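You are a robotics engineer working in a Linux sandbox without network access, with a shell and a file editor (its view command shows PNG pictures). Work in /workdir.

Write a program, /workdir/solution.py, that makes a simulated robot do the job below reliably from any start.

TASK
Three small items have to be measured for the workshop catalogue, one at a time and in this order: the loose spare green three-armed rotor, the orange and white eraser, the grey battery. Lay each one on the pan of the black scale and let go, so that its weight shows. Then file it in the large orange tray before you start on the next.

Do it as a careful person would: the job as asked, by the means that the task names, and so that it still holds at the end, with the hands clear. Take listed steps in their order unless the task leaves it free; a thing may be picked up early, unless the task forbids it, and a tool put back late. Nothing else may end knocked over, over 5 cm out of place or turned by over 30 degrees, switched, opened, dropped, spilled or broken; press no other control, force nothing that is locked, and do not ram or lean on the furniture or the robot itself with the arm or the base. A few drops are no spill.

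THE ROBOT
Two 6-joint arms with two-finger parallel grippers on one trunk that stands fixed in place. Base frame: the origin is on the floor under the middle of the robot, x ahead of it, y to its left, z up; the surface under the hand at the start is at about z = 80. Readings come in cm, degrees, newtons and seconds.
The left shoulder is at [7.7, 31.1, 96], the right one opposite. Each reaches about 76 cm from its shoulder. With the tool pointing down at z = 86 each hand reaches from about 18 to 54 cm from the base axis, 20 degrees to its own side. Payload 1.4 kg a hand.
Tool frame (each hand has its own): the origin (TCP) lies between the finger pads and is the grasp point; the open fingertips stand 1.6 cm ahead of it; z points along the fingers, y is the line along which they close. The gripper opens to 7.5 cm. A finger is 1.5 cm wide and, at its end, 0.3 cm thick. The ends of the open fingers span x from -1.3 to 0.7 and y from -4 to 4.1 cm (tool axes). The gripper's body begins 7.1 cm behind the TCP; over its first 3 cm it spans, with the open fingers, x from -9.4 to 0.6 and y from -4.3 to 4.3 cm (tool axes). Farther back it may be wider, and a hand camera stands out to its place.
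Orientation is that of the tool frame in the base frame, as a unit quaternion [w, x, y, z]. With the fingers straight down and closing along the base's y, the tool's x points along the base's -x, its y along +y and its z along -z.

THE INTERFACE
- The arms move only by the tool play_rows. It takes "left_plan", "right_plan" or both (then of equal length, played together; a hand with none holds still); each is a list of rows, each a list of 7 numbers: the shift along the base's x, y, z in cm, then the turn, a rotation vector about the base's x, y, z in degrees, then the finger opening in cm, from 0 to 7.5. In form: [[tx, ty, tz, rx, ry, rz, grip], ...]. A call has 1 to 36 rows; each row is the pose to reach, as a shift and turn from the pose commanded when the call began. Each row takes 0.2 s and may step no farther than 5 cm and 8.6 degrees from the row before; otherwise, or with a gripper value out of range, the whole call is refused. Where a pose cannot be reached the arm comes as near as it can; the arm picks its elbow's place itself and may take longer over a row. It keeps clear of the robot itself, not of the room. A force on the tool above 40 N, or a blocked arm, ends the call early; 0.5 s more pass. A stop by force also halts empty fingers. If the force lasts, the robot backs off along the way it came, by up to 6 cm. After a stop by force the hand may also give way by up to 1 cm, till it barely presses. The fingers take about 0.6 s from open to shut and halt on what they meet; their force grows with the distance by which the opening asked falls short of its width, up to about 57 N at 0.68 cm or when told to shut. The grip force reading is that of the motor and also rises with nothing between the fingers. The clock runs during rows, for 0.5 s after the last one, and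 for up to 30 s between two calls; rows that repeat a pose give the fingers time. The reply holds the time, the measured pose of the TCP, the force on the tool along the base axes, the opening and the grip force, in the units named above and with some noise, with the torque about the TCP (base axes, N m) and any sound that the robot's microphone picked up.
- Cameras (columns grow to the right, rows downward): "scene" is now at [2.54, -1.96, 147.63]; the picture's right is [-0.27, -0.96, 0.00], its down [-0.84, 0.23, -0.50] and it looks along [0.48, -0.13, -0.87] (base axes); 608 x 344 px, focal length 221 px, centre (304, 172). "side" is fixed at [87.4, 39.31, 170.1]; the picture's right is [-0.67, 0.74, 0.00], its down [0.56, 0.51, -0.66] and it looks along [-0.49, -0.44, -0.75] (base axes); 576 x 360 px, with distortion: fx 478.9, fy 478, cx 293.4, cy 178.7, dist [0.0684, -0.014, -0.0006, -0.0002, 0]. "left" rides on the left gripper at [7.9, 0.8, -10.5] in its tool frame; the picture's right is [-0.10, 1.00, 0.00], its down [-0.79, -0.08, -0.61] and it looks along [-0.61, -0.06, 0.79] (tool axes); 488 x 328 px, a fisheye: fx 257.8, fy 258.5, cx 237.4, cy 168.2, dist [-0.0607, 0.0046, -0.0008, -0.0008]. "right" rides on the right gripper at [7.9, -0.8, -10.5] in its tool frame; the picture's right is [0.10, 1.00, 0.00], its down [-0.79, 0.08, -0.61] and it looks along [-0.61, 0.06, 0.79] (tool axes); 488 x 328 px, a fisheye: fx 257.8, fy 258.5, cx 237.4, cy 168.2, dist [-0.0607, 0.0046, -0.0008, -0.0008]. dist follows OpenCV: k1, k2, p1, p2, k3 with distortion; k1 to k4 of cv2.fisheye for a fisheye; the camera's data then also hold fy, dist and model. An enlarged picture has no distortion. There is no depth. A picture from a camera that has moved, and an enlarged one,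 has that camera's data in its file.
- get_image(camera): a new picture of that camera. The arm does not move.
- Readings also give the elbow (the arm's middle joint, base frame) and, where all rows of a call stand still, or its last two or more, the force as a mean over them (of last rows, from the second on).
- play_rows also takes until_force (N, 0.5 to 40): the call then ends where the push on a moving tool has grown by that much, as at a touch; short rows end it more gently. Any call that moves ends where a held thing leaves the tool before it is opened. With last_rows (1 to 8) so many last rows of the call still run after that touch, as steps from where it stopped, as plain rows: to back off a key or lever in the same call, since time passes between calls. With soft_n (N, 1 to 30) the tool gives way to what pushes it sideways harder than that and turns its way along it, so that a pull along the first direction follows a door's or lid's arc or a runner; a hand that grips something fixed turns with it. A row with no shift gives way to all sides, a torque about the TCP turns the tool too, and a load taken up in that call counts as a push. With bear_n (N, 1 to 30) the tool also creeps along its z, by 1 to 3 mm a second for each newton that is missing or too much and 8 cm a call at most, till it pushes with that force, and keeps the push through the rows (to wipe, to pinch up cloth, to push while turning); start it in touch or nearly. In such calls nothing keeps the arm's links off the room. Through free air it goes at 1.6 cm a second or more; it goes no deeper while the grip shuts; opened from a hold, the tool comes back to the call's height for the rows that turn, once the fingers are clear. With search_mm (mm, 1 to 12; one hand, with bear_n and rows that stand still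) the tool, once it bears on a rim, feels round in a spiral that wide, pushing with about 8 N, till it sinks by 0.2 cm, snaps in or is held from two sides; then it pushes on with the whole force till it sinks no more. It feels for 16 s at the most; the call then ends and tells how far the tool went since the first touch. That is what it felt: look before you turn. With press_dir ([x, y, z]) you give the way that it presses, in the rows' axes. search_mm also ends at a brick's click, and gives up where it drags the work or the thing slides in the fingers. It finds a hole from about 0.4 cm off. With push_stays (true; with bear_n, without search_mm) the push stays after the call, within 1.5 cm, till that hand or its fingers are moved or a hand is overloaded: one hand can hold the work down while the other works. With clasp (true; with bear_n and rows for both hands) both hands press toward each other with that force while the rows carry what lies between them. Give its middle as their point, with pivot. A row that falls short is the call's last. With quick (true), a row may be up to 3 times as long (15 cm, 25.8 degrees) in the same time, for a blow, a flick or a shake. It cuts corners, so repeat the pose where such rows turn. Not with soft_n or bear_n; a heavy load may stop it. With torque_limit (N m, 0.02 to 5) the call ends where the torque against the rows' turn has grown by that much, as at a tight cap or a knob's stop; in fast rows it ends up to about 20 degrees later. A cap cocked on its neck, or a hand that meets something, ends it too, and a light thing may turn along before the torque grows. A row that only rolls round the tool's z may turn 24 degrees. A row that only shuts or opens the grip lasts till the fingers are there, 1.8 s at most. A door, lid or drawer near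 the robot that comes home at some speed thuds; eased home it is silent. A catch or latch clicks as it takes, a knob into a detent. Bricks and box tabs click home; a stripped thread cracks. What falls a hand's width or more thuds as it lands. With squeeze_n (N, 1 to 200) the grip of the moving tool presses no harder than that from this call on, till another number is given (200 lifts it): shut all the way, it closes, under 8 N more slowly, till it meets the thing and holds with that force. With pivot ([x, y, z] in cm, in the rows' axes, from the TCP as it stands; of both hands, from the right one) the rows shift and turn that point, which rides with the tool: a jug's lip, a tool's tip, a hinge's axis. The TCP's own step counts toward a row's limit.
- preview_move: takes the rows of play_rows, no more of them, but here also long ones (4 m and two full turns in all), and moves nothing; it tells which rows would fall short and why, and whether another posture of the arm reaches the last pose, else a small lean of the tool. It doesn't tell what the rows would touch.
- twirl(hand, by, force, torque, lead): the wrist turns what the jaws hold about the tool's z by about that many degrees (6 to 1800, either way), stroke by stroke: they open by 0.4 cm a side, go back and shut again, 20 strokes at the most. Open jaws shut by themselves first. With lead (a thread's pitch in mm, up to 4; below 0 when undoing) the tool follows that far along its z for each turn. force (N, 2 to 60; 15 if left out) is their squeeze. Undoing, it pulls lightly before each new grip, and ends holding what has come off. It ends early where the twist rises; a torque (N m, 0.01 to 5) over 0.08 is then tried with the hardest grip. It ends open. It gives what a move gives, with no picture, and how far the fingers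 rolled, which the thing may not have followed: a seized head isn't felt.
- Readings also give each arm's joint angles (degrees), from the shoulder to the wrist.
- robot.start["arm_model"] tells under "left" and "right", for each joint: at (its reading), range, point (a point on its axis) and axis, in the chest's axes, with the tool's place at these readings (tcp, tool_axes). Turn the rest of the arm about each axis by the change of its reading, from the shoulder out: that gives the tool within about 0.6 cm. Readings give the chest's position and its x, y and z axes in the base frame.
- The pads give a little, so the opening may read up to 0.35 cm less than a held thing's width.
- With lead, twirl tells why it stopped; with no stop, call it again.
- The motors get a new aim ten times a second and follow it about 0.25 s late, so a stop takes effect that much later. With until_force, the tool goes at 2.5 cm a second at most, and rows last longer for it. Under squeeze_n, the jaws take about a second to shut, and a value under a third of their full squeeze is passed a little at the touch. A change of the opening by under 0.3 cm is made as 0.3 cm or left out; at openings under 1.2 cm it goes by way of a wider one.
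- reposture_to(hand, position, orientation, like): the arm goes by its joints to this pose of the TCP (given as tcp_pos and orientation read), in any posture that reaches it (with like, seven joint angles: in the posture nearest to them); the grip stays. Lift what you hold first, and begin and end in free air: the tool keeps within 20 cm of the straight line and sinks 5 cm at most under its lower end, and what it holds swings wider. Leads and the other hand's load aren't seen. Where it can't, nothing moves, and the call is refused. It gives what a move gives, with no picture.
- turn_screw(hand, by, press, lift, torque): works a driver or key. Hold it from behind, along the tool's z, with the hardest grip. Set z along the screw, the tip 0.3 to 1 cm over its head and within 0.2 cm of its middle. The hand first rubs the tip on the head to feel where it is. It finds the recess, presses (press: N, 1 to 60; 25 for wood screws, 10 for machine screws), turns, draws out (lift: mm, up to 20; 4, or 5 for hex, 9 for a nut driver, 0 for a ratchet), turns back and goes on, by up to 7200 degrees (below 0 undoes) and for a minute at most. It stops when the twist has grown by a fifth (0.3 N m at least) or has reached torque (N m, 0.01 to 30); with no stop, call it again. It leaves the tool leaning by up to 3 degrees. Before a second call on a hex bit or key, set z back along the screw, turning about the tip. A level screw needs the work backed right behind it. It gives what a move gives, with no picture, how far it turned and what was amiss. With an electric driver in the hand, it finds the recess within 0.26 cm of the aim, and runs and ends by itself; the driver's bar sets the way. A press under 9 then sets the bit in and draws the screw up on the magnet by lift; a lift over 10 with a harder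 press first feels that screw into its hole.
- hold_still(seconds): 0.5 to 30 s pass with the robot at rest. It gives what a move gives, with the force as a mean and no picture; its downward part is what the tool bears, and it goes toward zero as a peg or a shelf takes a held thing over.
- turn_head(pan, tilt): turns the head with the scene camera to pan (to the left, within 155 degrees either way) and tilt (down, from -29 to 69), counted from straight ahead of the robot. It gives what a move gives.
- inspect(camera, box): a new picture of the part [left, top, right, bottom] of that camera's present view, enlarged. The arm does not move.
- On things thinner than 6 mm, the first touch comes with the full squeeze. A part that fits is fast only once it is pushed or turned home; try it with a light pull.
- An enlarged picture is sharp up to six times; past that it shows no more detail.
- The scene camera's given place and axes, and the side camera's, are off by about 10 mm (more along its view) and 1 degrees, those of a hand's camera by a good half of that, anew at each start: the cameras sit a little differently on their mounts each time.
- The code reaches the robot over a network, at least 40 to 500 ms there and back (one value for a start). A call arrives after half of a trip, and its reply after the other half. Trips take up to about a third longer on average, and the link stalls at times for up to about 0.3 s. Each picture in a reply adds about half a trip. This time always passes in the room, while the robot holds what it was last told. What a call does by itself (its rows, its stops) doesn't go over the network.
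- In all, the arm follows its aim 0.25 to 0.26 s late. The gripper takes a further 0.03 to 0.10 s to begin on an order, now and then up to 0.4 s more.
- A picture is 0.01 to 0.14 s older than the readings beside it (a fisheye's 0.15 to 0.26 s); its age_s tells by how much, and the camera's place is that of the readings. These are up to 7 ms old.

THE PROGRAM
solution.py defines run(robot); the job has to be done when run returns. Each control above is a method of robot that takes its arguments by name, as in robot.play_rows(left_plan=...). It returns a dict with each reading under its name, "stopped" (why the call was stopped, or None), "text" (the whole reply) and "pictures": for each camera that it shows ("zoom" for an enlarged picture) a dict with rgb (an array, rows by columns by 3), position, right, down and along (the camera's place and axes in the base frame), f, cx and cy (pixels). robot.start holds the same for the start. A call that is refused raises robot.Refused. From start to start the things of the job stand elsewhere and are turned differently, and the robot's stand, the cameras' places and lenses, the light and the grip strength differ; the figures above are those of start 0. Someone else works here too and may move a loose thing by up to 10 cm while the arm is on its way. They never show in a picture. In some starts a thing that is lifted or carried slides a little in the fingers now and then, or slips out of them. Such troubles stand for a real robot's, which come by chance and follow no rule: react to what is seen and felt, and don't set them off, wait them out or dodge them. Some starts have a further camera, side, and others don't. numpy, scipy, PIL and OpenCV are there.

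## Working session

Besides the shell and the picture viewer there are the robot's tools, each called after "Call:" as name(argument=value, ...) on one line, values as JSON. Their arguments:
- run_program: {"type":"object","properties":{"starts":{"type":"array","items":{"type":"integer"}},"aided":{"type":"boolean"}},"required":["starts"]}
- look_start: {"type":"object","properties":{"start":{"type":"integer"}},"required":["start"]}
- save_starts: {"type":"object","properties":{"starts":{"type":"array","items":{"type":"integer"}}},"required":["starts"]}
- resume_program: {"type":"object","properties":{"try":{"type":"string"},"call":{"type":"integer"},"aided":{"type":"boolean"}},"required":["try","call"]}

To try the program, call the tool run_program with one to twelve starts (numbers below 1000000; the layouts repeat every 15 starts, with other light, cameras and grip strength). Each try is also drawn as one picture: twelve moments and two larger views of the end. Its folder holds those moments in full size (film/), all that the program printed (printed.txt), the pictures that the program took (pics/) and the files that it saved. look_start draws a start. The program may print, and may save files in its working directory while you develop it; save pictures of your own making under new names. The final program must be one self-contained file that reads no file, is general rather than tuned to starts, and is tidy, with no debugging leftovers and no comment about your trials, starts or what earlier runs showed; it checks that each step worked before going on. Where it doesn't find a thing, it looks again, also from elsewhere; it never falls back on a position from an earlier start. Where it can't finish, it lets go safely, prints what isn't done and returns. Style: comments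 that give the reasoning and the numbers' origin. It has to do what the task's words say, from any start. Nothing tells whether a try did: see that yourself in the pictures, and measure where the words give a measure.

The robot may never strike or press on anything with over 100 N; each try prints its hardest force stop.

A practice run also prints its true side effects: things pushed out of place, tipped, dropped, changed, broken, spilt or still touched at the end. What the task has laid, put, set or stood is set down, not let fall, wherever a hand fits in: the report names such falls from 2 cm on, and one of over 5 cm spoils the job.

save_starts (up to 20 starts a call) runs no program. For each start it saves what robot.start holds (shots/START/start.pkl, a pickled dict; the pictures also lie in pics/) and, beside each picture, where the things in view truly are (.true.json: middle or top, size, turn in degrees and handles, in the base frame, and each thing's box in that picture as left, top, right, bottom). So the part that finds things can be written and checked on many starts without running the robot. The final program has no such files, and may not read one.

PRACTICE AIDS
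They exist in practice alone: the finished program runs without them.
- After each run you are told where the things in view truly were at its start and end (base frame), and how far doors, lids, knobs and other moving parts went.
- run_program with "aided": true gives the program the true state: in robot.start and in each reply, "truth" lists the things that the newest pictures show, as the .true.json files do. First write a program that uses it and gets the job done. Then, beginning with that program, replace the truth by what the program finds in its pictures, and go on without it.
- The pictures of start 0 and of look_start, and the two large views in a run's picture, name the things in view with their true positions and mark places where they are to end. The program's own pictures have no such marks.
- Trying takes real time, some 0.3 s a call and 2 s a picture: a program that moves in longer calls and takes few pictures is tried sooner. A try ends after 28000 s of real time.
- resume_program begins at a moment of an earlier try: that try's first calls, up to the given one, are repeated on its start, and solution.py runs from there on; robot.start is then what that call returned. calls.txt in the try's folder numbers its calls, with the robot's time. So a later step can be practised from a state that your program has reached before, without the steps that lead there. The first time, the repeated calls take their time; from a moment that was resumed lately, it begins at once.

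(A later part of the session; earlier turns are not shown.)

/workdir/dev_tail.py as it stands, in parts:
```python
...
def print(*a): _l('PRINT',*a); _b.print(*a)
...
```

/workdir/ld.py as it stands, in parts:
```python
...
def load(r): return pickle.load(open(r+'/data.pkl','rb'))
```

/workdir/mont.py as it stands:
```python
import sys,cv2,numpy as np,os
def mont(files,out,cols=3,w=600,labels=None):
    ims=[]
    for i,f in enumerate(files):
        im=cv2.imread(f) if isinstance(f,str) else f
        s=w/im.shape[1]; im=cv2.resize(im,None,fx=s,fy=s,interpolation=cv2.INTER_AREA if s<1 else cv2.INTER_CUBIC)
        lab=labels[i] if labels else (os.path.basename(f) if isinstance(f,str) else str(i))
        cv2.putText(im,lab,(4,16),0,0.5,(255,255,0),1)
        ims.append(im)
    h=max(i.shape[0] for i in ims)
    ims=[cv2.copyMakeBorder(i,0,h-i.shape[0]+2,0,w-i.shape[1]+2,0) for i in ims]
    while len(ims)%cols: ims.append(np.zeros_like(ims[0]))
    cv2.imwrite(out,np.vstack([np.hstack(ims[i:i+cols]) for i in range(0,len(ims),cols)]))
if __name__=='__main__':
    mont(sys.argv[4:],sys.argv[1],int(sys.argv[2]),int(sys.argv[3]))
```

View /workdir/v/t.png

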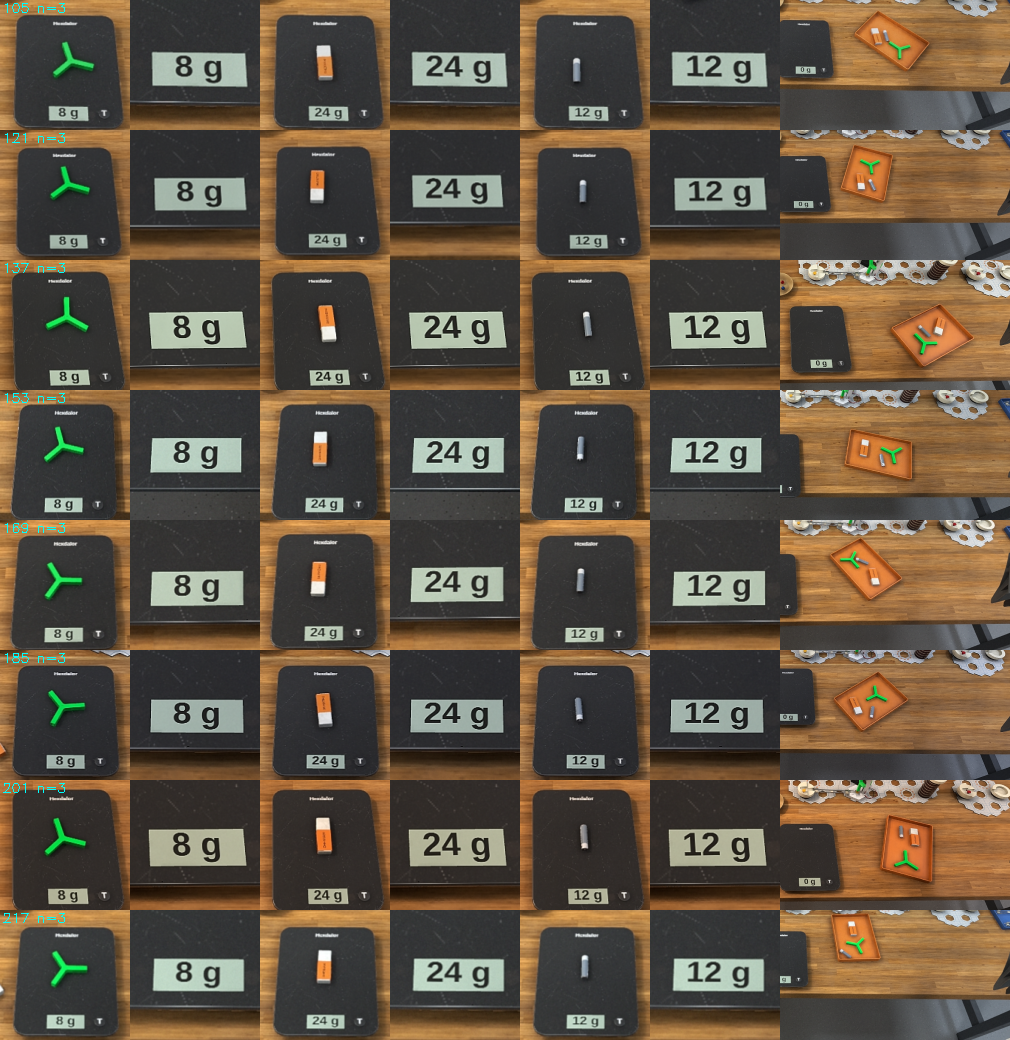

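Call:
run_program(starts=[233,249,265,281,297,313,329,4142,9086,51237])

```text
start 233: the program ran to its end; ended at 437 s after 285 calls; force stops 0; side effects: none; picture: runs/014_start233/film.png
truly, at the start (base frame, cm): spare printed rotor without magnets middle [37.4, 30.7, 80.5], turned -42.0 degrees; bench scale pan top [39.8, 0.0, 81.8], turned -90.0 degrees; orange block tray top [44.7, -33.5, 80.2], turned -137.0 degrees; eraser middle [39.1, 11.9, 80.6], turned 160.0 degrees; grey battery middle [48.9, 19.3, 80.5], turned -105.0 degrees; bench scale tare button middle [29.4, -5.5, 81.9], slid to -0.0 (shut 0.0, open 0.2); bench scale middle [38.0, 0.0, 80.9], turned -90.0 degrees; orange battery middle [55.1, 27.3, 80.7], turned -86.0 degrees; yellow battery tray middle [57.0, 25.0, 80.5], turned -84.0 degrees; green ball middle [56.3, 13.0, 81.1], turned -90.0 degrees; orange block tray middle [44.7, -33.5, 80.8], turned -137.0 degrees; orange battery middle [58.3, 27.3, 80.7], turned -98.0 degrees; blue ball middle [56.8, 10.5, 81.1], turned -90.0 degrees; wooden ball dish middle [58.0, 12.0, 81.1], turned -90.0 degrees; silver ball middle [58.9, 13.4, 81.1], turned -90.0 degrees; red ball middle [59.4, 10.7, 81.1], turned -90.0 degrees
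truly, at the end (base frame, cm): spare printed rotor without magnets middle [41.0, -35.4, 80.7], turned -137.0 degrees; bench scale pan top [39.8, 0.0, 81.8], turned -90.0 degrees; orange block tray top [44.7, -33.5, 80.2], turned -137.0 degrees; eraser middle [46.6, -30.5, 80.8], turned 179.0 degrees; grey battery middle [45.5, -35.4, 80.7], turned 14.0 degrees; orange block tray middle [44.7, -33.5, 80.8], turned -137.0 degrees; pencil middle [52.8, 49.5, 80.4], turned -85.0 degrees; catch tile middle [65.0, -49.0, 88.6], turned -90.0 degrees; riser block middle [65.0, -49.0, 87.6], turned -30.0 degrees; riser block middle [65.0, -49.0, 86.6], turned -90.0 degrees; riser block middle [65.0, -49.0, 85.6], turned -90.0 degrees; red release key middle [63.2, -62.1, 83.3], slid to -0.0 (shut 0.0, open 0.5); riser block middle [65.0, -49.0, 84.6], turned -90.0 degrees; riser block middle [65.0, -49.0, 83.6], turned -30.0 degrees; orange battery middle [55.1, 27.3, 80.7], turned -86.0 degrees; riser block middle [65.0, -49.0, 82.6], turned -30.0 degrees
truly, parts that move: bench scale tare button slides from 0 (shut) to 2 (open) mm: -0 at the start, -0 to -0 on the way, -0 at the end; yellow release key slides from 0 (shut) to 5 (open) mm: -0 at the start, -0 to -0 on the way, -0 at the end; green lever turns from 0 (shut) to 360 (open) degrees: -0 at the start, -0 to -0 on the way, -0 at the end; red release key slides from 0 (shut) to 5 (open) mm: -0 at the start, -0 to -0 on the way, -0 at the end; test key slides from 0 (shut) to 3 (open) mm: -0 at the start, -0 to -0 on the way, -0 at the end
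All three items are weighed and filed.

start 249: the program ran to its end; ended at 409 s after 282 calls; force stops 0; side effects: none; picture: runs/014_start249/film.png
truly, at the start (base frame, cm): spare printed rotor without magnets middle [46.4, 23.9, 80.5], turned 131.0 degrees; bench scale pan top [42.3, 3.3, 81.8], turned -90.0 degrees; orange block tray top [46.5, -29.7, 80.2], turned 120.0 degrees; eraser middle [31.9, 22.1, 80.6], turned 140.0 degrees; grey battery middle [36.0, 31.7, 80.5], turned 152.0 degrees; bench scale tare button middle [31.9, -2.2, 81.9], slid to -0.0 (shut 0.0, open 0.2); bench scale middle [40.5, 3.3, 80.9], turned -90.0 degrees; orange battery middle [57.7, 30.6, 80.7], turned -86.0 degrees; orange block tray middle [46.5, -29.7, 80.8], turned 120.0 degrees; yellow battery tray middle [59.5, 28.3, 80.5], turned -84.0 degrees; green ball middle [58.8, 16.3, 81.1], turned -90.0 degrees; orange battery middle [60.8, 30.6, 80.7], turned -98.0 degrees; blue ball middle [59.3, 13.8, 81.1], turned -90.0 degrees; wooden ball dish middle [60.5, 15.3, 81.1], turned -90.0 degrees; silver ball middle [61.4, 16.7, 81.1], turned -90.0 degrees; yellow release key middle [63.6, -6.1, 83.8], slid to -0.0 (shut 0.0, open 0.5)
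truly, at the end (base frame, cm): spare printed rotor without magnets middle [41.4, -27.1, 80.7], turned 0.0 degrees; bench scale pan top [42.3, 3.3, 81.8], turned -90.0 degrees; orange block tray top [46.5, -29.7, 80.2], turned 120.0 degrees; eraser middle [49.4, -32.8, 80.8], turned -177.0 degrees; grey battery middle [46.9, -27.4, 80.7], turned -179.0 degrees; pencil middle [52.8, 49.5, 80.4], turned -85.0 degrees; orange block tray middle [46.5, -29.7, 80.8], turned 120.0 degrees; catch tile middle [65.0, -49.0, 88.6], turned -90.0 degrees; riser block middle [65.0, -49.0, 86.6], turned -90.0 degrees; riser block middle [65.0, -49.0, 85.6], turned -90.0 degrees; riser block middle [65.0, -49.0, 84.6], turned -90.0 degrees; riser block middle [65.0, -49.0, 83.6], turned -30.0 degrees; riser block middle [65.0, -49.0, 82.6], turned -30.0 degrees; orange battery middle [57.7, 30.6, 80.7], turned -86.0 degrees; riser block middle [65.0, -49.0, 81.6], turned 90.0 degrees; long rail middle [65.0, -37.0, 89.1], turned -90.0 degrees
truly, parts that move: bench scale tare button slides from 0 (shut) to 2 (open) mm: -0 at the start, -0 to -0 on the way, -0 at the end; yellow release key slides from 0 (shut) to 5 (open) mm: -0 at the start, -0 to -0 on the way, -0 at the end; red release key slides from 0 (shut) to 5 (open) mm: -0 at the start, -0 to -0 on the way, -0 at the end; green lever turns from 0 (shut) to 360 (open) degrees: -0 at the start, -0 to -0 on the way, -0 at the end
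All three items are weighed and filed.

start 265: the program ran to its end; ended at 420 s after 299 calls; force stops 0; side effects: none; picture: runs/014_start265/film.png
truly, at the start (base frame, cm): spare printed rotor without magnets middle [49.7, 27.2, 80.5], turned -68.0 degrees; bench scale pan top [42.3, 4.7, 81.8], turned -90.0 degrees; orange block tray top [48.5, -30.2, 80.2], turned -102.0 degrees; eraser middle [34.3, 20.0, 80.6], turned -102.0 degrees; grey battery middle [35.2, 36.5, 80.5], turned -96.0 degrees; bench scale tare button middle [31.9, -0.8, 81.9], slid to -0.0 (shut 0.0, open 0.2); bench scale middle [40.5, 4.7, 80.9], turned -90.0 degrees; orange battery middle [57.7, 32.0, 80.7], turned -86.0 degrees; yellow battery tray middle [59.5, 29.7, 80.5], turned -84.0 degrees; orange battery middle [60.8, 32.0, 80.7], turned -98.0 degrees; pencil middle [52.8, 49.5, 80.4], turned -85.0 degrees; green ball middle [58.8, 17.7, 81.1], turned -90.0 degrees; blue ball middle [59.3, 15.2, 81.1], turned -90.0 degrees; wooden ball dish middle [60.5, 16.7, 81.1], turned -90.0 degrees; silver ball middle [61.4, 18.1, 81.1], turned -90.0 degrees; orange block tray middle [48.5, -30.2, 80.8], turned -102.0 degrees
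truly, at the end (base frame, cm): spare printed rotor without magnets middle [47.2, -32.6, 80.7], turned -118.0 degrees; bench scale pan top [42.3, 4.7, 81.8], turned -90.0 degrees; orange block tray top [48.5, -30.2, 80.2], turned -102.0 degrees; eraser middle [48.3, -24.0, 80.8], turned 17.0 degrees; grey battery middle [48.9, -26.7, 80.7], turned -163.0 degrees; pencil middle [52.8, 49.5, 80.4], turned -85.0 degrees; orange block tray middle [48.5, -30.2, 80.8], turned -102.0 degrees; catch tile middle [65.0, -49.0, 88.6], turned -90.0 degrees; riser block middle [65.0, -49.0, 87.6], turned -30.0 degrees; riser block middle [65.0, -49.0, 86.6], turned -90.0 degrees; riser block middle [65.0, -49.0, 85.6], turned -90.0 degrees; orange battery middle [57.7, 32.0, 80.7], turned -86.0 degrees; riser block middle [65.0, -49.0, 84.6], turned -90.0 degrees; riser block middle [65.0, -49.0, 83.6], turned -30.0 degrees; red release key middle [63.1, -62.1, 83.3], slid to -0.0 (shut 0.0, open 0.5); riser block middle [65.0, -49.0, 82.6], turned -30.0 degrees
truly, parts that move: bench scale tare button slides from 0 (shut) to 2 (open) mm: -0 at the start, -0 to -0 on the way, -0 at the end; yellow release key slides from 0 (shut) to 5 (open) mm: -0 at the start, -0 to -0 on the way, -0 at the end; red release key slides from 0 (shut) to 5 (open) mm: -0 at the start, -0 to -0 on the way, -0 at the end; test key slides from 0 (shut) to 3 (open) mm: -0 at the start, -0 to -0 on the way, -0 at the end; green lever turns from 0 (shut) to 360 (open) degrees: -0 at the start, -0 to -0 on the way, -0 at the end
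Looking again: the rotor is not where it was expected.
All three items are weighed and filed.

start 281: the program ran to its end; ended at 387 s after 291 calls; force stops 0; side effects: none; picture: runs/014_start281/film.png
truly, at the start (base frame, cm): spare printed rotor without magnets middle [36.8, 26.6, 80.5], turned 85.0 degrees; bench scale pan top [40.5, 0.0, 81.8], turned -90.0 degrees; orange block tray top [36.0, -23.4, 80.2], turned 140.0 degrees; eraser middle [35.4, 13.8, 80.6], turned 166.0 degrees; grey battery middle [46.3, 26.5, 80.5], turned 9.0 degrees; bench scale tare button middle [30.1, -5.5, 81.9], slid to -0.0 (shut 0.0, open 0.2); bench scale middle [38.7, 0.0, 80.9], turned -90.0 degrees; orange block tray middle [36.0, -23.4, 80.8], turned 140.0 degrees; orange battery middle [55.9, 27.3, 80.7], turned -86.0 degrees; yellow battery tray middle [57.7, 25.0, 80.5], turned -84.0 degrees; green ball middle [57.0, 13.0, 81.1], turned -90.0 degrees; orange battery middle [59.0, 27.3, 80.7], turned -98.0 degrees; blue ball middle [57.5, 10.5, 81.1], turned -90.0 degrees; wooden ball dish middle [58.7, 12.0, 81.1], turned -90.0 degrees; yellow release key middle [58.6, -6.1, 83.8], slid to -0.0 (shut 0.0, open 0.5); start tile middle [60.0, -7.0, 82.5], turned -90.0 degrees
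truly, at the end (base frame, cm): spare printed rotor without magnets middle [30.4, -21.5, 80.7], turned 15.0 degrees; bench scale pan top [40.5, 0.0, 81.8], turned -90.0 degrees; orange block tray top [36.0, -23.4, 80.2], turned 140.0 degrees; eraser middle [38.8, -24.5, 80.8], turned -163.0 degrees; grey battery middle [34.6, -20.2, 80.7], turned 2.0 degrees; pencil middle [47.8, 49.5, 80.4], turned -85.0 degrees; orange block tray middle [36.0, -23.4, 80.8], turned 140.0 degrees; catch tile middle [60.0, -49.0, 88.6], turned -90.0 degrees; riser block middle [60.0, -49.0, 87.6], turned -30.0 degrees; riser block middle [60.0, -49.0, 86.6], turned -90.0 degrees; riser block middle [60.0, -49.0, 85.6], turned -90.0 degrees; riser block middle [60.0, -49.0, 84.6], turned -90.0 degrees; riser block middle [60.0, -49.0, 83.6], turned -30.0 degrees; red release key middle [58.1, -62.1, 83.3], slid to -0.0 (shut 0.0, open 0.5); riser block middle [60.0, -49.0, 82.6], turned -30.0 degrees; riser block middle [60.0, -49.0, 81.6], turned 90.0 degrees
truly, parts that move: bench scale tare button slides from 0 (shut) to 2 (open) mm: -0 at the start, -0 to -0 on the way, -0 at the end; yellow release key slides from 0 (shut) to 5 (open) mm: -0 at the start, -0 to -0 on the way, -0 at the end; red release key slides from 0 (shut) to 5 (open) mm: -0 at the start, -0 to -0 on the way, -0 at the end; green lever turns from 0 (shut) to 360 (open) degrees: -0 at the start, -0 to -0 on the way, -0 at the end
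Looking again: the rotor is gone from under the hand.
All three items are weighed and filed.

start 297: the program ran to its end; ended at 425 s after 294 calls; force stops 0; side effects: none; picture: runs/014_start297/film.png
truly, at the start (base frame, cm): spare printed rotor without magnets middle [45.1, 25.6, 80.5], turned -5.0 degrees; bench scale pan top [45.1, 0.0, 81.8], turned -90.0 degrees; orange block tray top [32.3, -19.3, 80.2], turned 7.0 degrees; eraser middle [36.0, 23.9, 80.6], turned 33.0 degrees; grey battery middle [39.2, 38.3, 80.5], turned 100.0 degrees; bench scale tare button middle [34.7, -5.5, 81.9], slid to -0.0 (shut 0.0, open 0.2); orange block tray middle [32.3, -19.3, 80.8], turned 7.0 degrees; bench scale middle [43.3, 0.0, 80.9], turned -90.0 degrees; pencil middle [47.8, 49.5, 80.4], turned -85.0 degrees; yellow release key middle [58.6, -6.1, 83.8], slid to -0.0 (shut 0.0, open 0.5); start tile middle [60.0, -7.0, 82.5], turned -90.0 degrees; riser block middle [60.0, -7.0, 80.6], turned -150.0 degrees; orange battery middle [60.5, 27.3, 80.7], turned -86.0 degrees; medium rail middle [60.0, -16.0, 81.8], turned -90.0 degrees; yellow battery tray middle [62.3, 25.0, 80.5], turned -84.0 degrees; orange battery middle [63.6, 27.3, 80.7], turned -98.0 degrees
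truly, at the end (base frame, cm): spare printed rotor without magnets middle [27.8, -17.1, 80.7], turned -64.0 degrees; bench scale pan top [45.1, 0.0, 81.8], turned -90.0 degrees; orange block tray top [32.3, -19.3, 80.2], turned 8.0 degrees; eraser middle [35.7, -19.4, 80.8], turned 16.0 degrees; grey battery middle [28.9, -21.4, 80.7], turned 16.0 degrees; pencil middle [47.8, 49.5, 80.4], turned -85.0 degrees; catch tile middle [60.0, -49.0, 88.6], turned -90.0 degrees; riser block middle [60.0, -49.0, 87.6], turned -30.0 degrees; riser block middle [60.0, -49.0, 86.6], turned -90.0 degrees; riser block middle [60.0, -49.0, 85.6], turned -90.0 degrees; riser block middle [60.0, -49.0, 84.6], turned -90.0 degrees; orange block tray middle [32.3, -19.3, 80.8], turned 8.0 degrees; red release key middle [58.1, -62.1, 83.3], slid to -0.0 (shut 0.0, open 0.5); riser block middle [60.0, -49.0, 83.6], turned -30.0 degrees; riser block middle [60.0, -49.0, 82.6], turned -30.0 degrees; riser block middle [60.0, -49.0, 81.6], turned 90.0 degrees
truly, parts that move: bench scale tare button slides from 0 (shut) to 2 (open) mm: -0 at the start, -0 to -0 on the way, -0 at the end; yellow release key slides from 0 (shut) to 5 (open) mm: -0 at the start, -0 to -0 on the way, -0 at the end; green lever turns from 0 (shut) to 360 (open) degrees: -0 at the start, -0 to -0 on the way, -0 at the end; red release key slides from 0 (shut) to 5 (open) mm: -0 at the start, -0 to -0 on the way, -0 at the end; test key slides from 0 (shut) to 3 (open) mm: -0 at the start, -0 to -0 on the way, -0 at the end
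All three items are weighed and filed.

start 313: the program ran to its end; ended at 354 s after 283 calls; force stops 0; side effects: none; picture: runs/014_start313/film.png
truly, at the start (base frame, cm): spare printed rotor without magnets middle [47.2, 20.2, 80.5], turned 97.0 degrees; bench scale pan top [39.5, 0.0, 81.8], turned -90.0 degrees; orange block tray top [44.5, -27.9, 80.2], turned 92.0 degrees; eraser middle [34.6, 14.8, 80.6], turned -123.0 degrees; grey battery middle [33.2, 25.7, 80.5], turned -54.0 degrees; bench scale tare button middle [29.1, -5.5, 81.9], slid to -0.0 (shut 0.0, open 0.2); bench scale middle [37.7, 0.0, 80.9], turned -90.0 degrees; orange battery middle [54.9, 27.3, 80.7], turned -86.0 degrees; yellow battery tray middle [56.7, 25.0, 80.5], turned -84.0 degrees; orange battery middle [58.0, 27.3, 80.7], turned -98.0 degrees; green ball middle [56.0, 13.0, 81.1], turned -90.0 degrees; blue ball middle [56.5, 10.5, 81.1], turned -90.0 degrees; orange block tray middle [44.5, -27.9, 80.8], turned 92.0 degrees; silver ball middle [58.6, 13.4, 81.1], turned -90.0 degrees; wooden ball dish middle [57.7, 12.0, 81.1], turned -90.0 degrees; red ball middle [59.1, 10.7, 81.1], turned -90.0 degrees
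truly, at the end (base frame, cm): spare printed rotor without magnets middle [41.2, -32.9, 80.7], turned 61.0 degrees; bench scale pan top [39.5, 0.0, 81.8], turned -90.0 degrees; orange block tray top [44.5, -27.9, 80.2], turned 92.0 degrees; eraser middle [44.4, -23.5, 80.8], turned -179.0 degrees; grey battery middle [45.5, -29.2, 80.7], turned 0.0 degrees; pencil middle [52.8, 49.5, 80.4], turned -85.0 degrees; orange block tray middle [44.5, -27.9, 80.8], turned 92.0 degrees; catch tile middle [65.0, -49.0, 88.6], turned -90.0 degrees; riser block middle [65.0, -49.0, 87.6], turned -30.0 degrees; riser block middle [65.0, -49.0, 86.6], turned -90.0 degrees; riser block middle [65.0, -49.0, 85.6], turned -90.0 degrees; riser block middle [65.0, -49.0, 84.6], turned -90.0 degrees; orange battery middle [54.9, 27.3, 80.7], turned -86.0 degrees; riser block middle [65.0, -49.0, 83.6], turned -30.0 degrees; riser block middle [65.0, -49.0, 82.6], turned -30.0 degrees; riser block middle [65.0, -49.0, 81.6], turned 90.0 degrees
truly, parts that move: bench scale tare button slides from 0 (shut) to 2 (open) mm: -0 at the start, -0 to -0 on the way, -0 at the end; yellow release key slides from 0 (shut) to 5 (open) mm: -0 at the start, -0 to -0 on the way, -0 at the end; red release key slides from 0 (shut) to 5 (open) mm: -0 at the start, -0 to -0 on the way, -0 at the end; test key slides from 0 (shut) to 3 (open) mm: -0 at the start, -0 to -0 on the way, -0 at the end; tester bay contact spring slides from 0 (shut) to 2 (open) mm: -0 at the start, -0 to -0 on the way, -0 at the end; green lever turns from 0 (shut) to 360 (open) degrees: -0 at the start, -0 to -0 on the way, -0 at the end
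All three items are weighed and filed.

start 329: the program ran to its end; ended at 419 s after 279 calls; force stops 0; side effects: none; picture: runs/014_start329/film.png
truly, at the start (base frame, cm): spare printed rotor without magnets middle [45.5, 18.4, 80.5], turned -158.0 degrees; bench scale pan top [47.3, 0.7, 81.8], turned -90.0 degrees; orange block tray top [48.5, -17.6, 80.2], turned -172.0 degrees; eraser middle [37.8, 16.6, 80.6], turned -83.0 degrees; grey battery middle [35.2, 26.9, 80.5], turned 109.0 degrees; bench scale tare button middle [36.9, -4.8, 81.9], slid to -0.0 (shut 0.0, open 0.2); bench scale middle [45.5, 0.7, 80.9], turned -90.0 degrees; orange block tray middle [48.5, -17.6, 80.8], turned -172.0 degrees; orange battery middle [62.7, 28.0, 80.7], turned -86.0 degrees; green ball middle [63.8, 13.7, 81.1], turned -90.0 degrees; yellow battery tray middle [64.5, 25.7, 80.5], turned -84.0 degrees; blue ball middle [64.3, 11.2, 81.1], turned -90.0 degrees; orange battery middle [65.8, 28.0, 80.7], turned -98.0 degrees; wooden ball dish middle [65.5, 12.7, 81.1], turned -90.0 degrees; yellow release key middle [68.6, -1.1, 83.8], slid to -0.0 (shut 0.0, open 0.5); pencil middle [57.8, 54.5, 80.4], turned -85.0 degrees
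truly, at the end (base frame, cm): spare printed rotor without magnets middle [44.0, -17.1, 80.7], turned -162.0 degrees; bench scale pan top [47.3, 0.7, 81.8], turned -90.0 degrees; orange block tray top [48.6, -17.6, 80.2], turned -172.0 degrees; eraser middle [52.6, -17.9, 80.8], turned 18.0 degrees; grey battery middle [46.3, -19.6, 80.7], turned 153.0 degrees; pencil middle [57.8, 54.5, 80.4], turned -85.0 degrees
truly, parts that move: bench scale tare button slides from 0 (shut) to 2 (open) mm: -0 at the start, -0 to -0 on the way, -0 at the end; yellow release key slides from 0 (shut) to 5 (open) mm: -0 at the start, -0 to -0 on the way, -0 at the end; red release key slides from 0 (shut) to 5 (open) mm: -0 at the start, -0 to -0 on the way, -0 at the end; test key slides from 0 (shut) to 3 (open) mm: -0 at the start, -0 to -0 on the way, -0 at the end; green lever turns from 0 (shut) to 360 (open) degrees: -0 at the start, -0 to -0 on the way, -0 at the end
All three items are weighed and filed.

start 4142: the program ran to its end; ended at 503 s after 337 calls; force stops 0; side effects: none; picture: runs/014_start4142/film.png
truly, at the start (base frame, cm): spare printed rotor without magnets middle [41.9, 16.7, 80.5], turned -21.0 degrees; bench scale pan top [37.3, -10.7, 81.8], turned -90.0 degrees; orange block tray top [36.4, -45.3, 80.2], turned -64.0 degrees; eraser middle [32.2, 6.3, 80.6], turned -81.0 degrees; grey battery middle [24.7, 13.8, 80.5], turned 83.0 degrees; bench scale tare button middle [26.9, -16.2, 81.9], slid to -0.0 (shut 0.0, open 0.2); bench scale middle [35.5, -10.7, 80.9], turned -90.0 degrees; pencil middle [47.8, 44.5, 80.4], turned -85.0 degrees; yellow release key middle [58.6, -11.1, 83.8], slid to -0.0 (shut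 0.0, open 0.5); green lever middle [60.0, -30.0, 85.8], turned to -0.0 degrees (shut 0.0, open 360.0); medium rail middle [60.0, -21.0, 81.8], turned -90.0 degrees; orange block tray middle [36.4, -45.3, 80.8], turned -64.0 degrees; start tile middle [60.0, -12.0, 82.5], turned -90.0 degrees; ball lift middle [60.0, -30.1, 85.6], turned -90.0 degrees; riser block middle [60.0, -12.0, 80.6], turned -150.0 degrees; black wire middle [59.3, -34.4, 81.1]
truly, at the end (base frame, cm): spare printed rotor without magnets middle [32.6, -40.5, 80.7], turned -150.0 degrees; bench scale pan top [37.3, -10.7, 81.8], turned -90.0 degrees; orange block tray top [36.4, -45.3, 80.2], turned -64.0 degrees; eraser middle [37.5, -47.3, 80.8], turned 151.0 degrees; grey battery middle [34.8, -51.0, 80.7], turned -14.0 degrees; orange block tray middle [36.4, -45.3, 80.8], turned -64.0 degrees; pencil middle [47.8, 44.5, 80.4], turned -85.0 degrees; catch tile middle [60.0, -54.0, 88.6], turned -90.0 degrees; riser block middle [60.0, -54.0, 87.6], turned -30.0 degrees; riser block middle [60.0, -54.0, 86.6], turned -90.0 degrees; riser block middle [60.0, -54.0, 85.6], turned -90.0 degrees; long rail middle [60.0, -42.0, 89.1], turned -90.0 degrees; riser block middle [60.0, -54.0, 84.6], turned -90.0 degrees; riser block middle [60.0, -54.0, 83.6], turned -30.0 degrees; riser block middle [60.0, -54.0, 82.6], turned -30.0 degrees; riser block middle [60.0, -54.0, 81.6], turned 90.0 degrees
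truly, parts that move: bench scale tare button slides from 0 (shut) to 2 (open) mm: -0 at the start, -0 to -0 on the way, -0 at the end; yellow release key slides from 0 (shut) to 5 (open) mm: -0 at the start, -0 to -0 on the way, -0 at the end; green lever turns from 0 (shut) to 360 (open) degrees: -0 at the start, -0 to -0 on the way, -0 at the end; test key slides from 0 (shut) to 3 (open) mm: -0 at the start, -0 to -0 on the way, -0 at the end
Looking again: the right arm stopped: stopped in row 5 (right hand): the held thing left the tool; the commanded pose is now the measured one.
All three items are weighed and filed.

start 9086: the program ran to its end; ended at 396 s after 292 calls; force stops 0; side effects: none; picture: runs/014_start9086/film.png
truly, at the start (base frame, cm): spare printed rotor without magnets middle [36.8, 26.6, 80.5], turned 85.0 degrees; bench scale pan top [40.5, 0.0, 81.8], turned -90.0 degrees; orange block tray top [36.0, -23.4, 80.2], turned 140.0 degrees; eraser middle [35.4, 13.8, 80.6], turned 166.0 degrees; grey battery middle [46.3, 26.5, 80.5], turned 9.0 degrees; bench scale tare button middle [30.1, -5.5, 81.9], slid to -0.0 (shut 0.0, open 0.2); bench scale middle [38.7, 0.0, 80.9], turned -90.0 degrees; orange block tray middle [36.0, -23.4, 80.8], turned 140.0 degrees; orange battery middle [55.9, 27.3, 80.7], turned -86.0 degrees; yellow release key middle [58.6, -6.1, 83.8], slid to -0.0 (shut 0.0, open 0.5); yellow battery tray middle [57.7, 25.0, 80.5], turned -84.0 degrees; start tile middle [60.0, -7.0, 82.5], turned -90.0 degrees; orange battery middle [59.0, 27.3, 80.7], turned -98.0 degrees; riser block middle [60.0, -7.0, 80.6], turned -150.0 degrees; green ball middle [57.0, 13.0, 81.1], turned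 -90.0 degrees; blue ball middle [57.5, 10.5, 81.1], turned -90.0 degrees
truly, at the end (base frame, cm): spare printed rotor without magnets middle [36.7, -25.4, 80.7], turned 61.0 degrees; bench scale pan top [40.5, 0.0, 81.8], turned -90.0 degrees; orange block tray top [36.0, -23.4, 80.2], turned 140.0 degrees; eraser middle [29.9, -20.9, 80.8], turned -133.0 degrees; grey battery middle [37.6, -28.3, 80.7], turned 16.0 degrees; pencil middle [47.8, 49.5, 80.4], turned -85.0 degrees; orange block tray middle [36.0, -23.4, 80.8], turned 140.0 degrees; catch tile middle [60.0, -49.0, 88.6], turned -90.0 degrees; riser block middle [60.0, -49.0, 87.6], turned -30.0 degrees; riser block middle [60.0, -49.0, 86.6], turned -90.0 degrees; riser block middle [60.0, -49.0, 85.6], turned -90.0 degrees; riser block middle [60.0, -49.0, 84.6], turned -90.0 degrees; riser block middle [60.0, -49.0, 83.6], turned -30.0 degrees; red release key middle [58.1, -62.1, 83.3], slid to -0.0 (shut 0.0, open 0.5); riser block middle [60.0, -49.0, 82.6], turned -30.0 degrees; riser block middle [60.0, -49.0, 81.6], turned 90.0 degrees
truly, parts that move: bench scale tare button slides from 0 (shut) to 2 (open) mm: -0 at the start, -0 to -0 on the way, -0 at the end; yellow release key slides from 0 (shut) to 5 (open) mm: -0 at the start, -0 to -0 on the way, -0 at the end; red release key slides from 0 (shut) to 5 (open) mm: -0 at the start, -0 to -0 on the way, -0 at the end; green lever turns from 0 (shut) to 360 (open) degrees: -0 at the start, -0 to -0 on the way, -0 at the end
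Looking again: the rotor is gone from under the hand.
All three items are weighed and filed.

start 51237: the program ran to its end; ended at 421 s after 279 calls; force stops 0; side effects: none; picture: runs/014_start51237/film.png
truly, at the start (base frame, cm): spare printed rotor without magnets middle [45.1, 25.6, 80.5], turned -5.0 degrees; bench scale pan top [45.1, 0.0, 81.8], turned -90.0 degrees; orange block tray top [32.3, -19.3, 80.2], turned 7.0 degrees; eraser middle [36.0, 23.9, 80.6], turned 33.0 degrees; grey battery middle [39.2, 38.3, 80.5], turned 100.0 degrees; bench scale tare button middle [34.7, -5.5, 81.9], slid to -0.0 (shut 0.0, open 0.2); bench scale middle [43.3, 0.0, 80.9], turned -90.0 degrees; orange block tray middle [32.3, -19.3, 80.8], turned 7.0 degrees; pencil middle [47.8, 49.5, 80.4], turned -85.0 degrees; orange battery middle [60.5, 27.3, 80.7], turned -86.0 degrees; yellow battery tray middle [62.3, 25.0, 80.5], turned -84.0 degrees; orange battery middle [63.6, 27.3, 80.7], turned -98.0 degrees; yellow release key middle [58.6, -6.1, 83.8], slid to -0.0 (shut 0.0, open 0.5); green ball middle [61.6, 13.0, 81.1], turned -90.0 degrees; start tile middle [60.0, -7.0, 82.5], turned -90.0 degrees; riser block middle [60.0, -7.0, 80.6], turned -150.0 degrees
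truly, at the end (base frame, cm): spare printed rotor without magnets middle [36.0, -19.3, 80.7], turned -105.0 degrees; bench scale pan top [45.1, 0.0, 81.8], turned -90.0 degrees; orange block tray top [32.3, -19.3, 80.2], turned 7.0 degrees; eraser middle [27.8, -19.1, 80.8], turned 33.0 degrees; grey battery middle [33.2, -16.5, 80.7], turned 31.0 degrees; pencil middle [47.8, 49.5, 80.4], turned -85.0 degrees; catch tile middle [60.0, -49.0, 88.6], turned -90.0 degrees; riser block middle [60.0, -49.0, 87.6], turned -30.0 degrees; riser block middle [60.0, -49.0, 86.6], turned -90.0 degrees; riser block middle [60.0, -49.0, 85.6], turned -90.0 degrees; riser block middle [60.0, -49.0, 84.6], turned -90.0 degrees; red release key middle [58.1, -62.1, 83.3], slid to -0.0 (shut 0.0, open 0.5); orange block tray middle [32.3, -19.3, 80.8], turned 7.0 degrees; riser block middle [60.0, -49.0, 83.6], turned -30.0 degrees; riser block middle [60.0, -49.0, 82.6], turned -30.0 degrees; riser block middle [60.0, -49.0, 81.6], turned 90.0 degrees
truly, parts that move: bench scale tare button slides from 0 (shut) to 2 (open) mm: -0 at the start, -0 to -0 on the way, -0 at the end; yellow release key slides from 0 (shut) to 5 (open) mm: -0 at the start, -0 to -0 on the way, -0 at the end; red release key slides from 0 (shut) to 5 (open) mm: -0 at the start, -0 to -0 on the way, -0 at the end; test key slides from 0 (shut) to 3 (open) mm: -0 at the start, -0 to -0 on the way, -0 at the end; green lever turns from 0 (shut) to 360 (open) degrees: -0 at the start, -0 to -0 on the way, -0 at the end
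All three items are weighed and filed.
```

```bash
cd /workdir; python3 ver.py $(cd runs; ls -d 014_*); grep -n -i "left the tool\|thud\|sound\|click" runs/014_start4142/calls.txt | head; grep -c . runs/014_start4142/calls.txt; grep -v "play_rows$\|inspect$" runs/014_start4142/calls.txt | head
```

```text
337
3 6.2 s turn_head
4 6.5 s get_image
```

View /workdir/v/t.png

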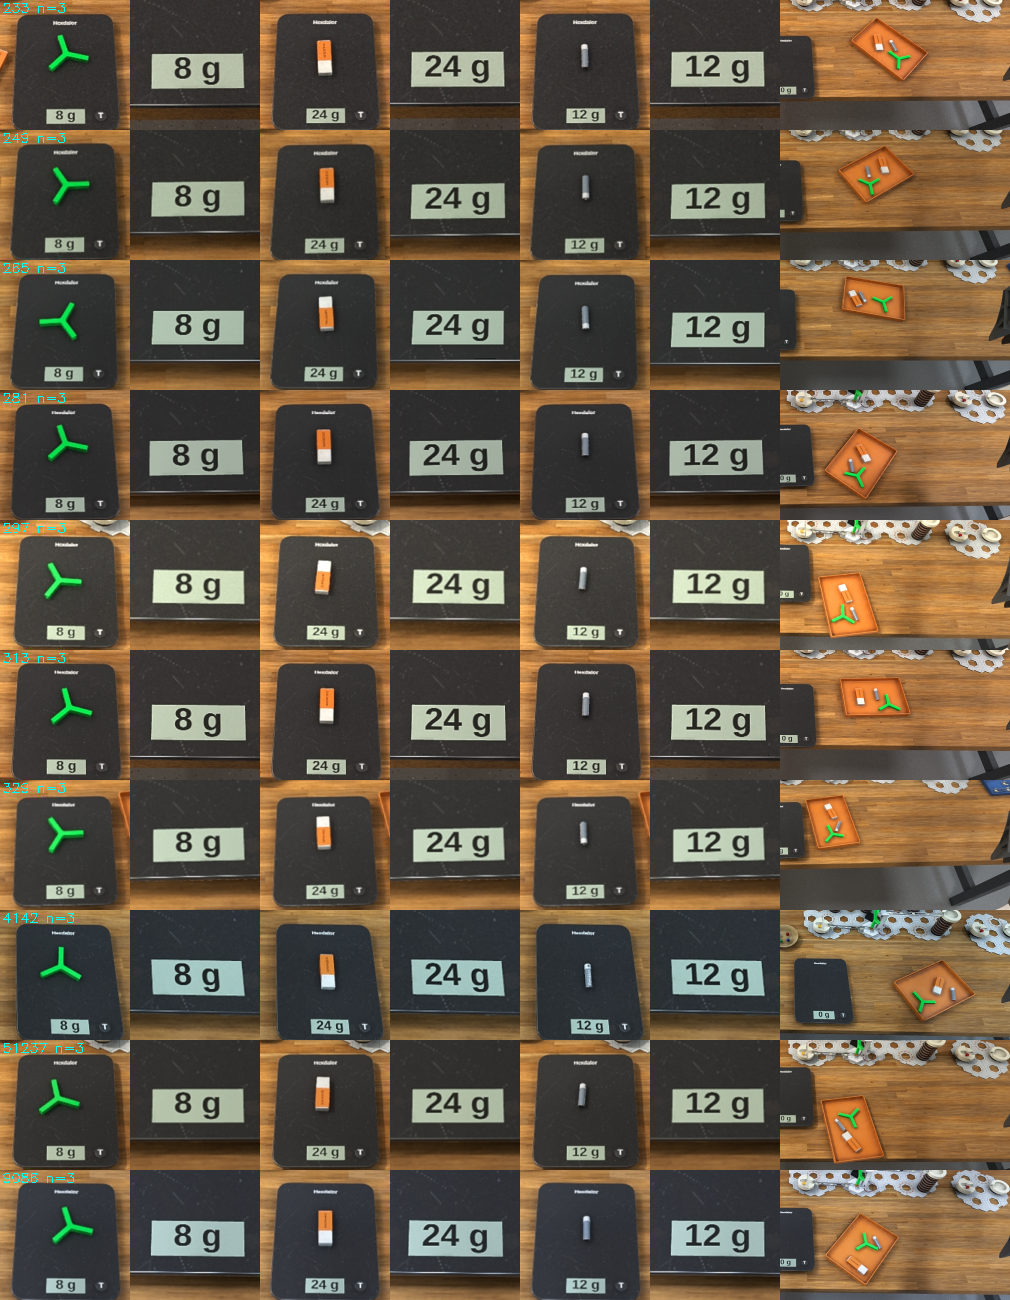

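```bash
cd /workdir && cat > surv.py <<'EOF'
# the surveys of a try, rectified to a top view (x up, y left)
import sys,glob,json,cv2,numpy as np
from mont import mont
def top(fs,J,idx):
    X,Y=np.meshgrid(np.arange(64,16,-0.2),np.arange(48,-58,-0.2),indexing='ij'); out=np.zeros(X.shape+(3,),np.uint8); best=np.full(X.shape,1e9)
    for i,c in zip(idx,(27,-5,-36)):
        j=J[i]; im=cv2.imread(fs[i][:-4]+'png'); q=(np.stack([X,Y,X*0+80.6],-1)-j['position'])@np.array([j['right'],j['down'],j['along']]).T
        u=(j['cx']+j['f']*q[...,0]/q[...,2]).astype(np.float32); v=(j['cy']+j['f']*q[...,1]/q[...,2]).astype(np.float32)
        d=np.abs(Y-c); m=d<best; best[m]=d[m]; out[m]=cv2.remap(im,u,v,1)[m]
    return out
ims=[];lab=[]
for a in sys.argv[3:]:
    r,_,sel=a.partition(':')
    fs=sorted(glob.glob('runs/%s/pics/*_zoom.json'%r)); J=[json.load(open(f)) for f in fs]
    sc=[i for i,j in enumerate(J) if j['position'][2]>135 and j['position'][0]<20]
    sig=lambda j:(round(j['cx']),round(j['cy']),round(j['f']))
    S=[i for i in sc if sig(J[i])==sig(J[sc[0]])]
    for k,i in enumerate(S):
        if not sel or str(k) in sel.split(','): ims.append(top(fs,J,[i,i+1,i+2])); lab.append('%s survey %d'%(r.split('start')[1],k))
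mont(ims,'v/t.png',int(sys.argv[1]),int(sys.argv[2]),lab)
EOF
python3 surv.py 4 400 014_start4142 013_start185:2,3 014_start265:0,1 014_start281:0,1 014_start9086:0,1
```

```text
(no output)
```

View /workdir/v/t.png

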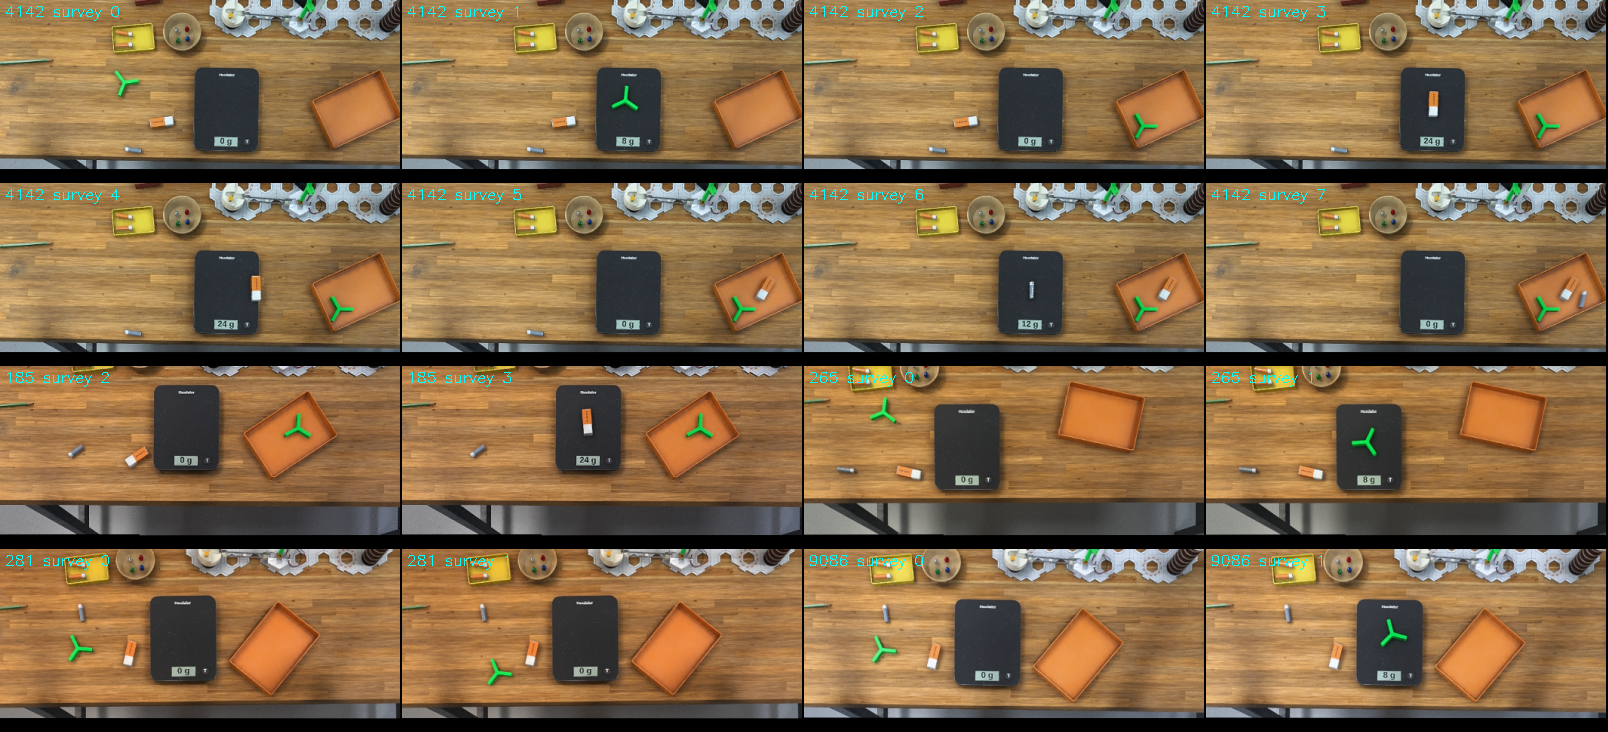

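```bash
cd /workdir && python3 surv.py 4 400 013_start185:3,4,5,6 014_start265:1,2,3,4 014_start9086:1,2,3,4
```

```text
(no output)
```

View /workdir/v/t.png

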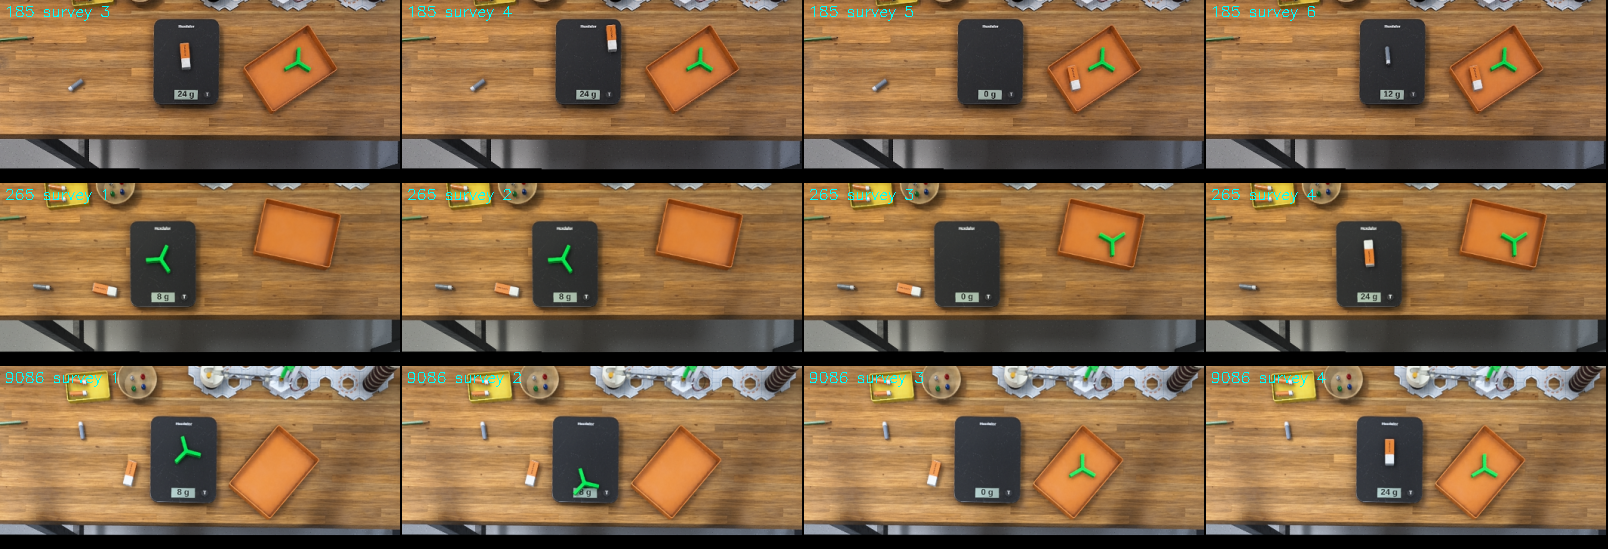

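```bash
cd /workdir && cat fault_tail.py; python3 - <<'EOF'
import glob,re,ast
for f in sorted(glob.glob('runs/01[0-2]_*/log.txt')):
    last={}
    for l in open(f):
        m=re.match(r'\s*([\d.]+)\s+(rotor|eraser|battery) (\[.*?\]) vs known .* true (\[.*\])',l)
        if m:
            t=ast.literal_eval(m[4])
            if t[4]>5 and last.get(m[2])!=t and m[2]!='battery': print(f[5:-8],m[1],m[2],m[3],t)
            last[m[2]]=t
EOF
```

```text
# ======== development: simulated slips
_F=dict(left=4)
_ga=_Robot.__getattr__
def _ga2(s,n):
    g=_ga(s,n)
    if n!='play_rows': return g
    def h(**k):
        side='left' if 'left_plan' in k else 'right'; rows=k[side+'_plan']
        if 'rng' not in _F: _F['rng']=np.random.default_rng(int(abs(s.start['right_tcp_pos'][0]*1000+s.start['left_tcp_pos'][1]*77777)))
        held=_F.get(side,0)>.3 and rows[-1][6]==0 and np.linalg.norm(rows[-1][:2])>2
        if held and _F['left_n']>0 and _F['rng'].random()<.2:
            _F['left_n']-=1
            m=_F['rng'].integers(1,len(rows)+1)
            g(**{side+'_plan':rows[:m]})
            g(**{side+'_plan':[[0,0,0,0,0,0,_F[side]+.8]]*2})
            r=dict(g(**{side+'_plan':[[0,0,0,0,0,0,0]]*2})); r['stopped']='the held thing left the tool (simulated)'
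            _l('SLIP at',np.array(r[side+'_tcp_pos']),[(n,_truth(n).round(1).tolist()) for n in('rotor','eraser','battery') if _truth(n) is not None])
        else: r=g(**k)
        _F[side]=r[side+'_gripper_width'] if rows[-1][6]==0 else 0
        return r
    return h
_F=dict(left_n=4)
_Robot.__getattr__=_ga2
010_start44 172.2 rotor [53.63, -11.35, 87.7] [51.0, -13.6, 81.2, 33.0, 16.0]
012_start52 198.5 rotor [48.01, -21.47, 0.79] [45.6, -20.3, 81.9, -63.0, 18.0]
012_start54 137.8 rotor [38.12, -20.77, 62.55] [37.7, -20.8, 81.2, 2.0, 24.0]
012_start54 207.8 rotor [37.06, -20.65, 67.33] [36.7, -20.8, 81.1, 8.0, 21.0]
012_start54 262.3 rotor [38.93, -26.55, 91.36] [38.8, -26.8, 81.6, 25.0, 18.0]
```

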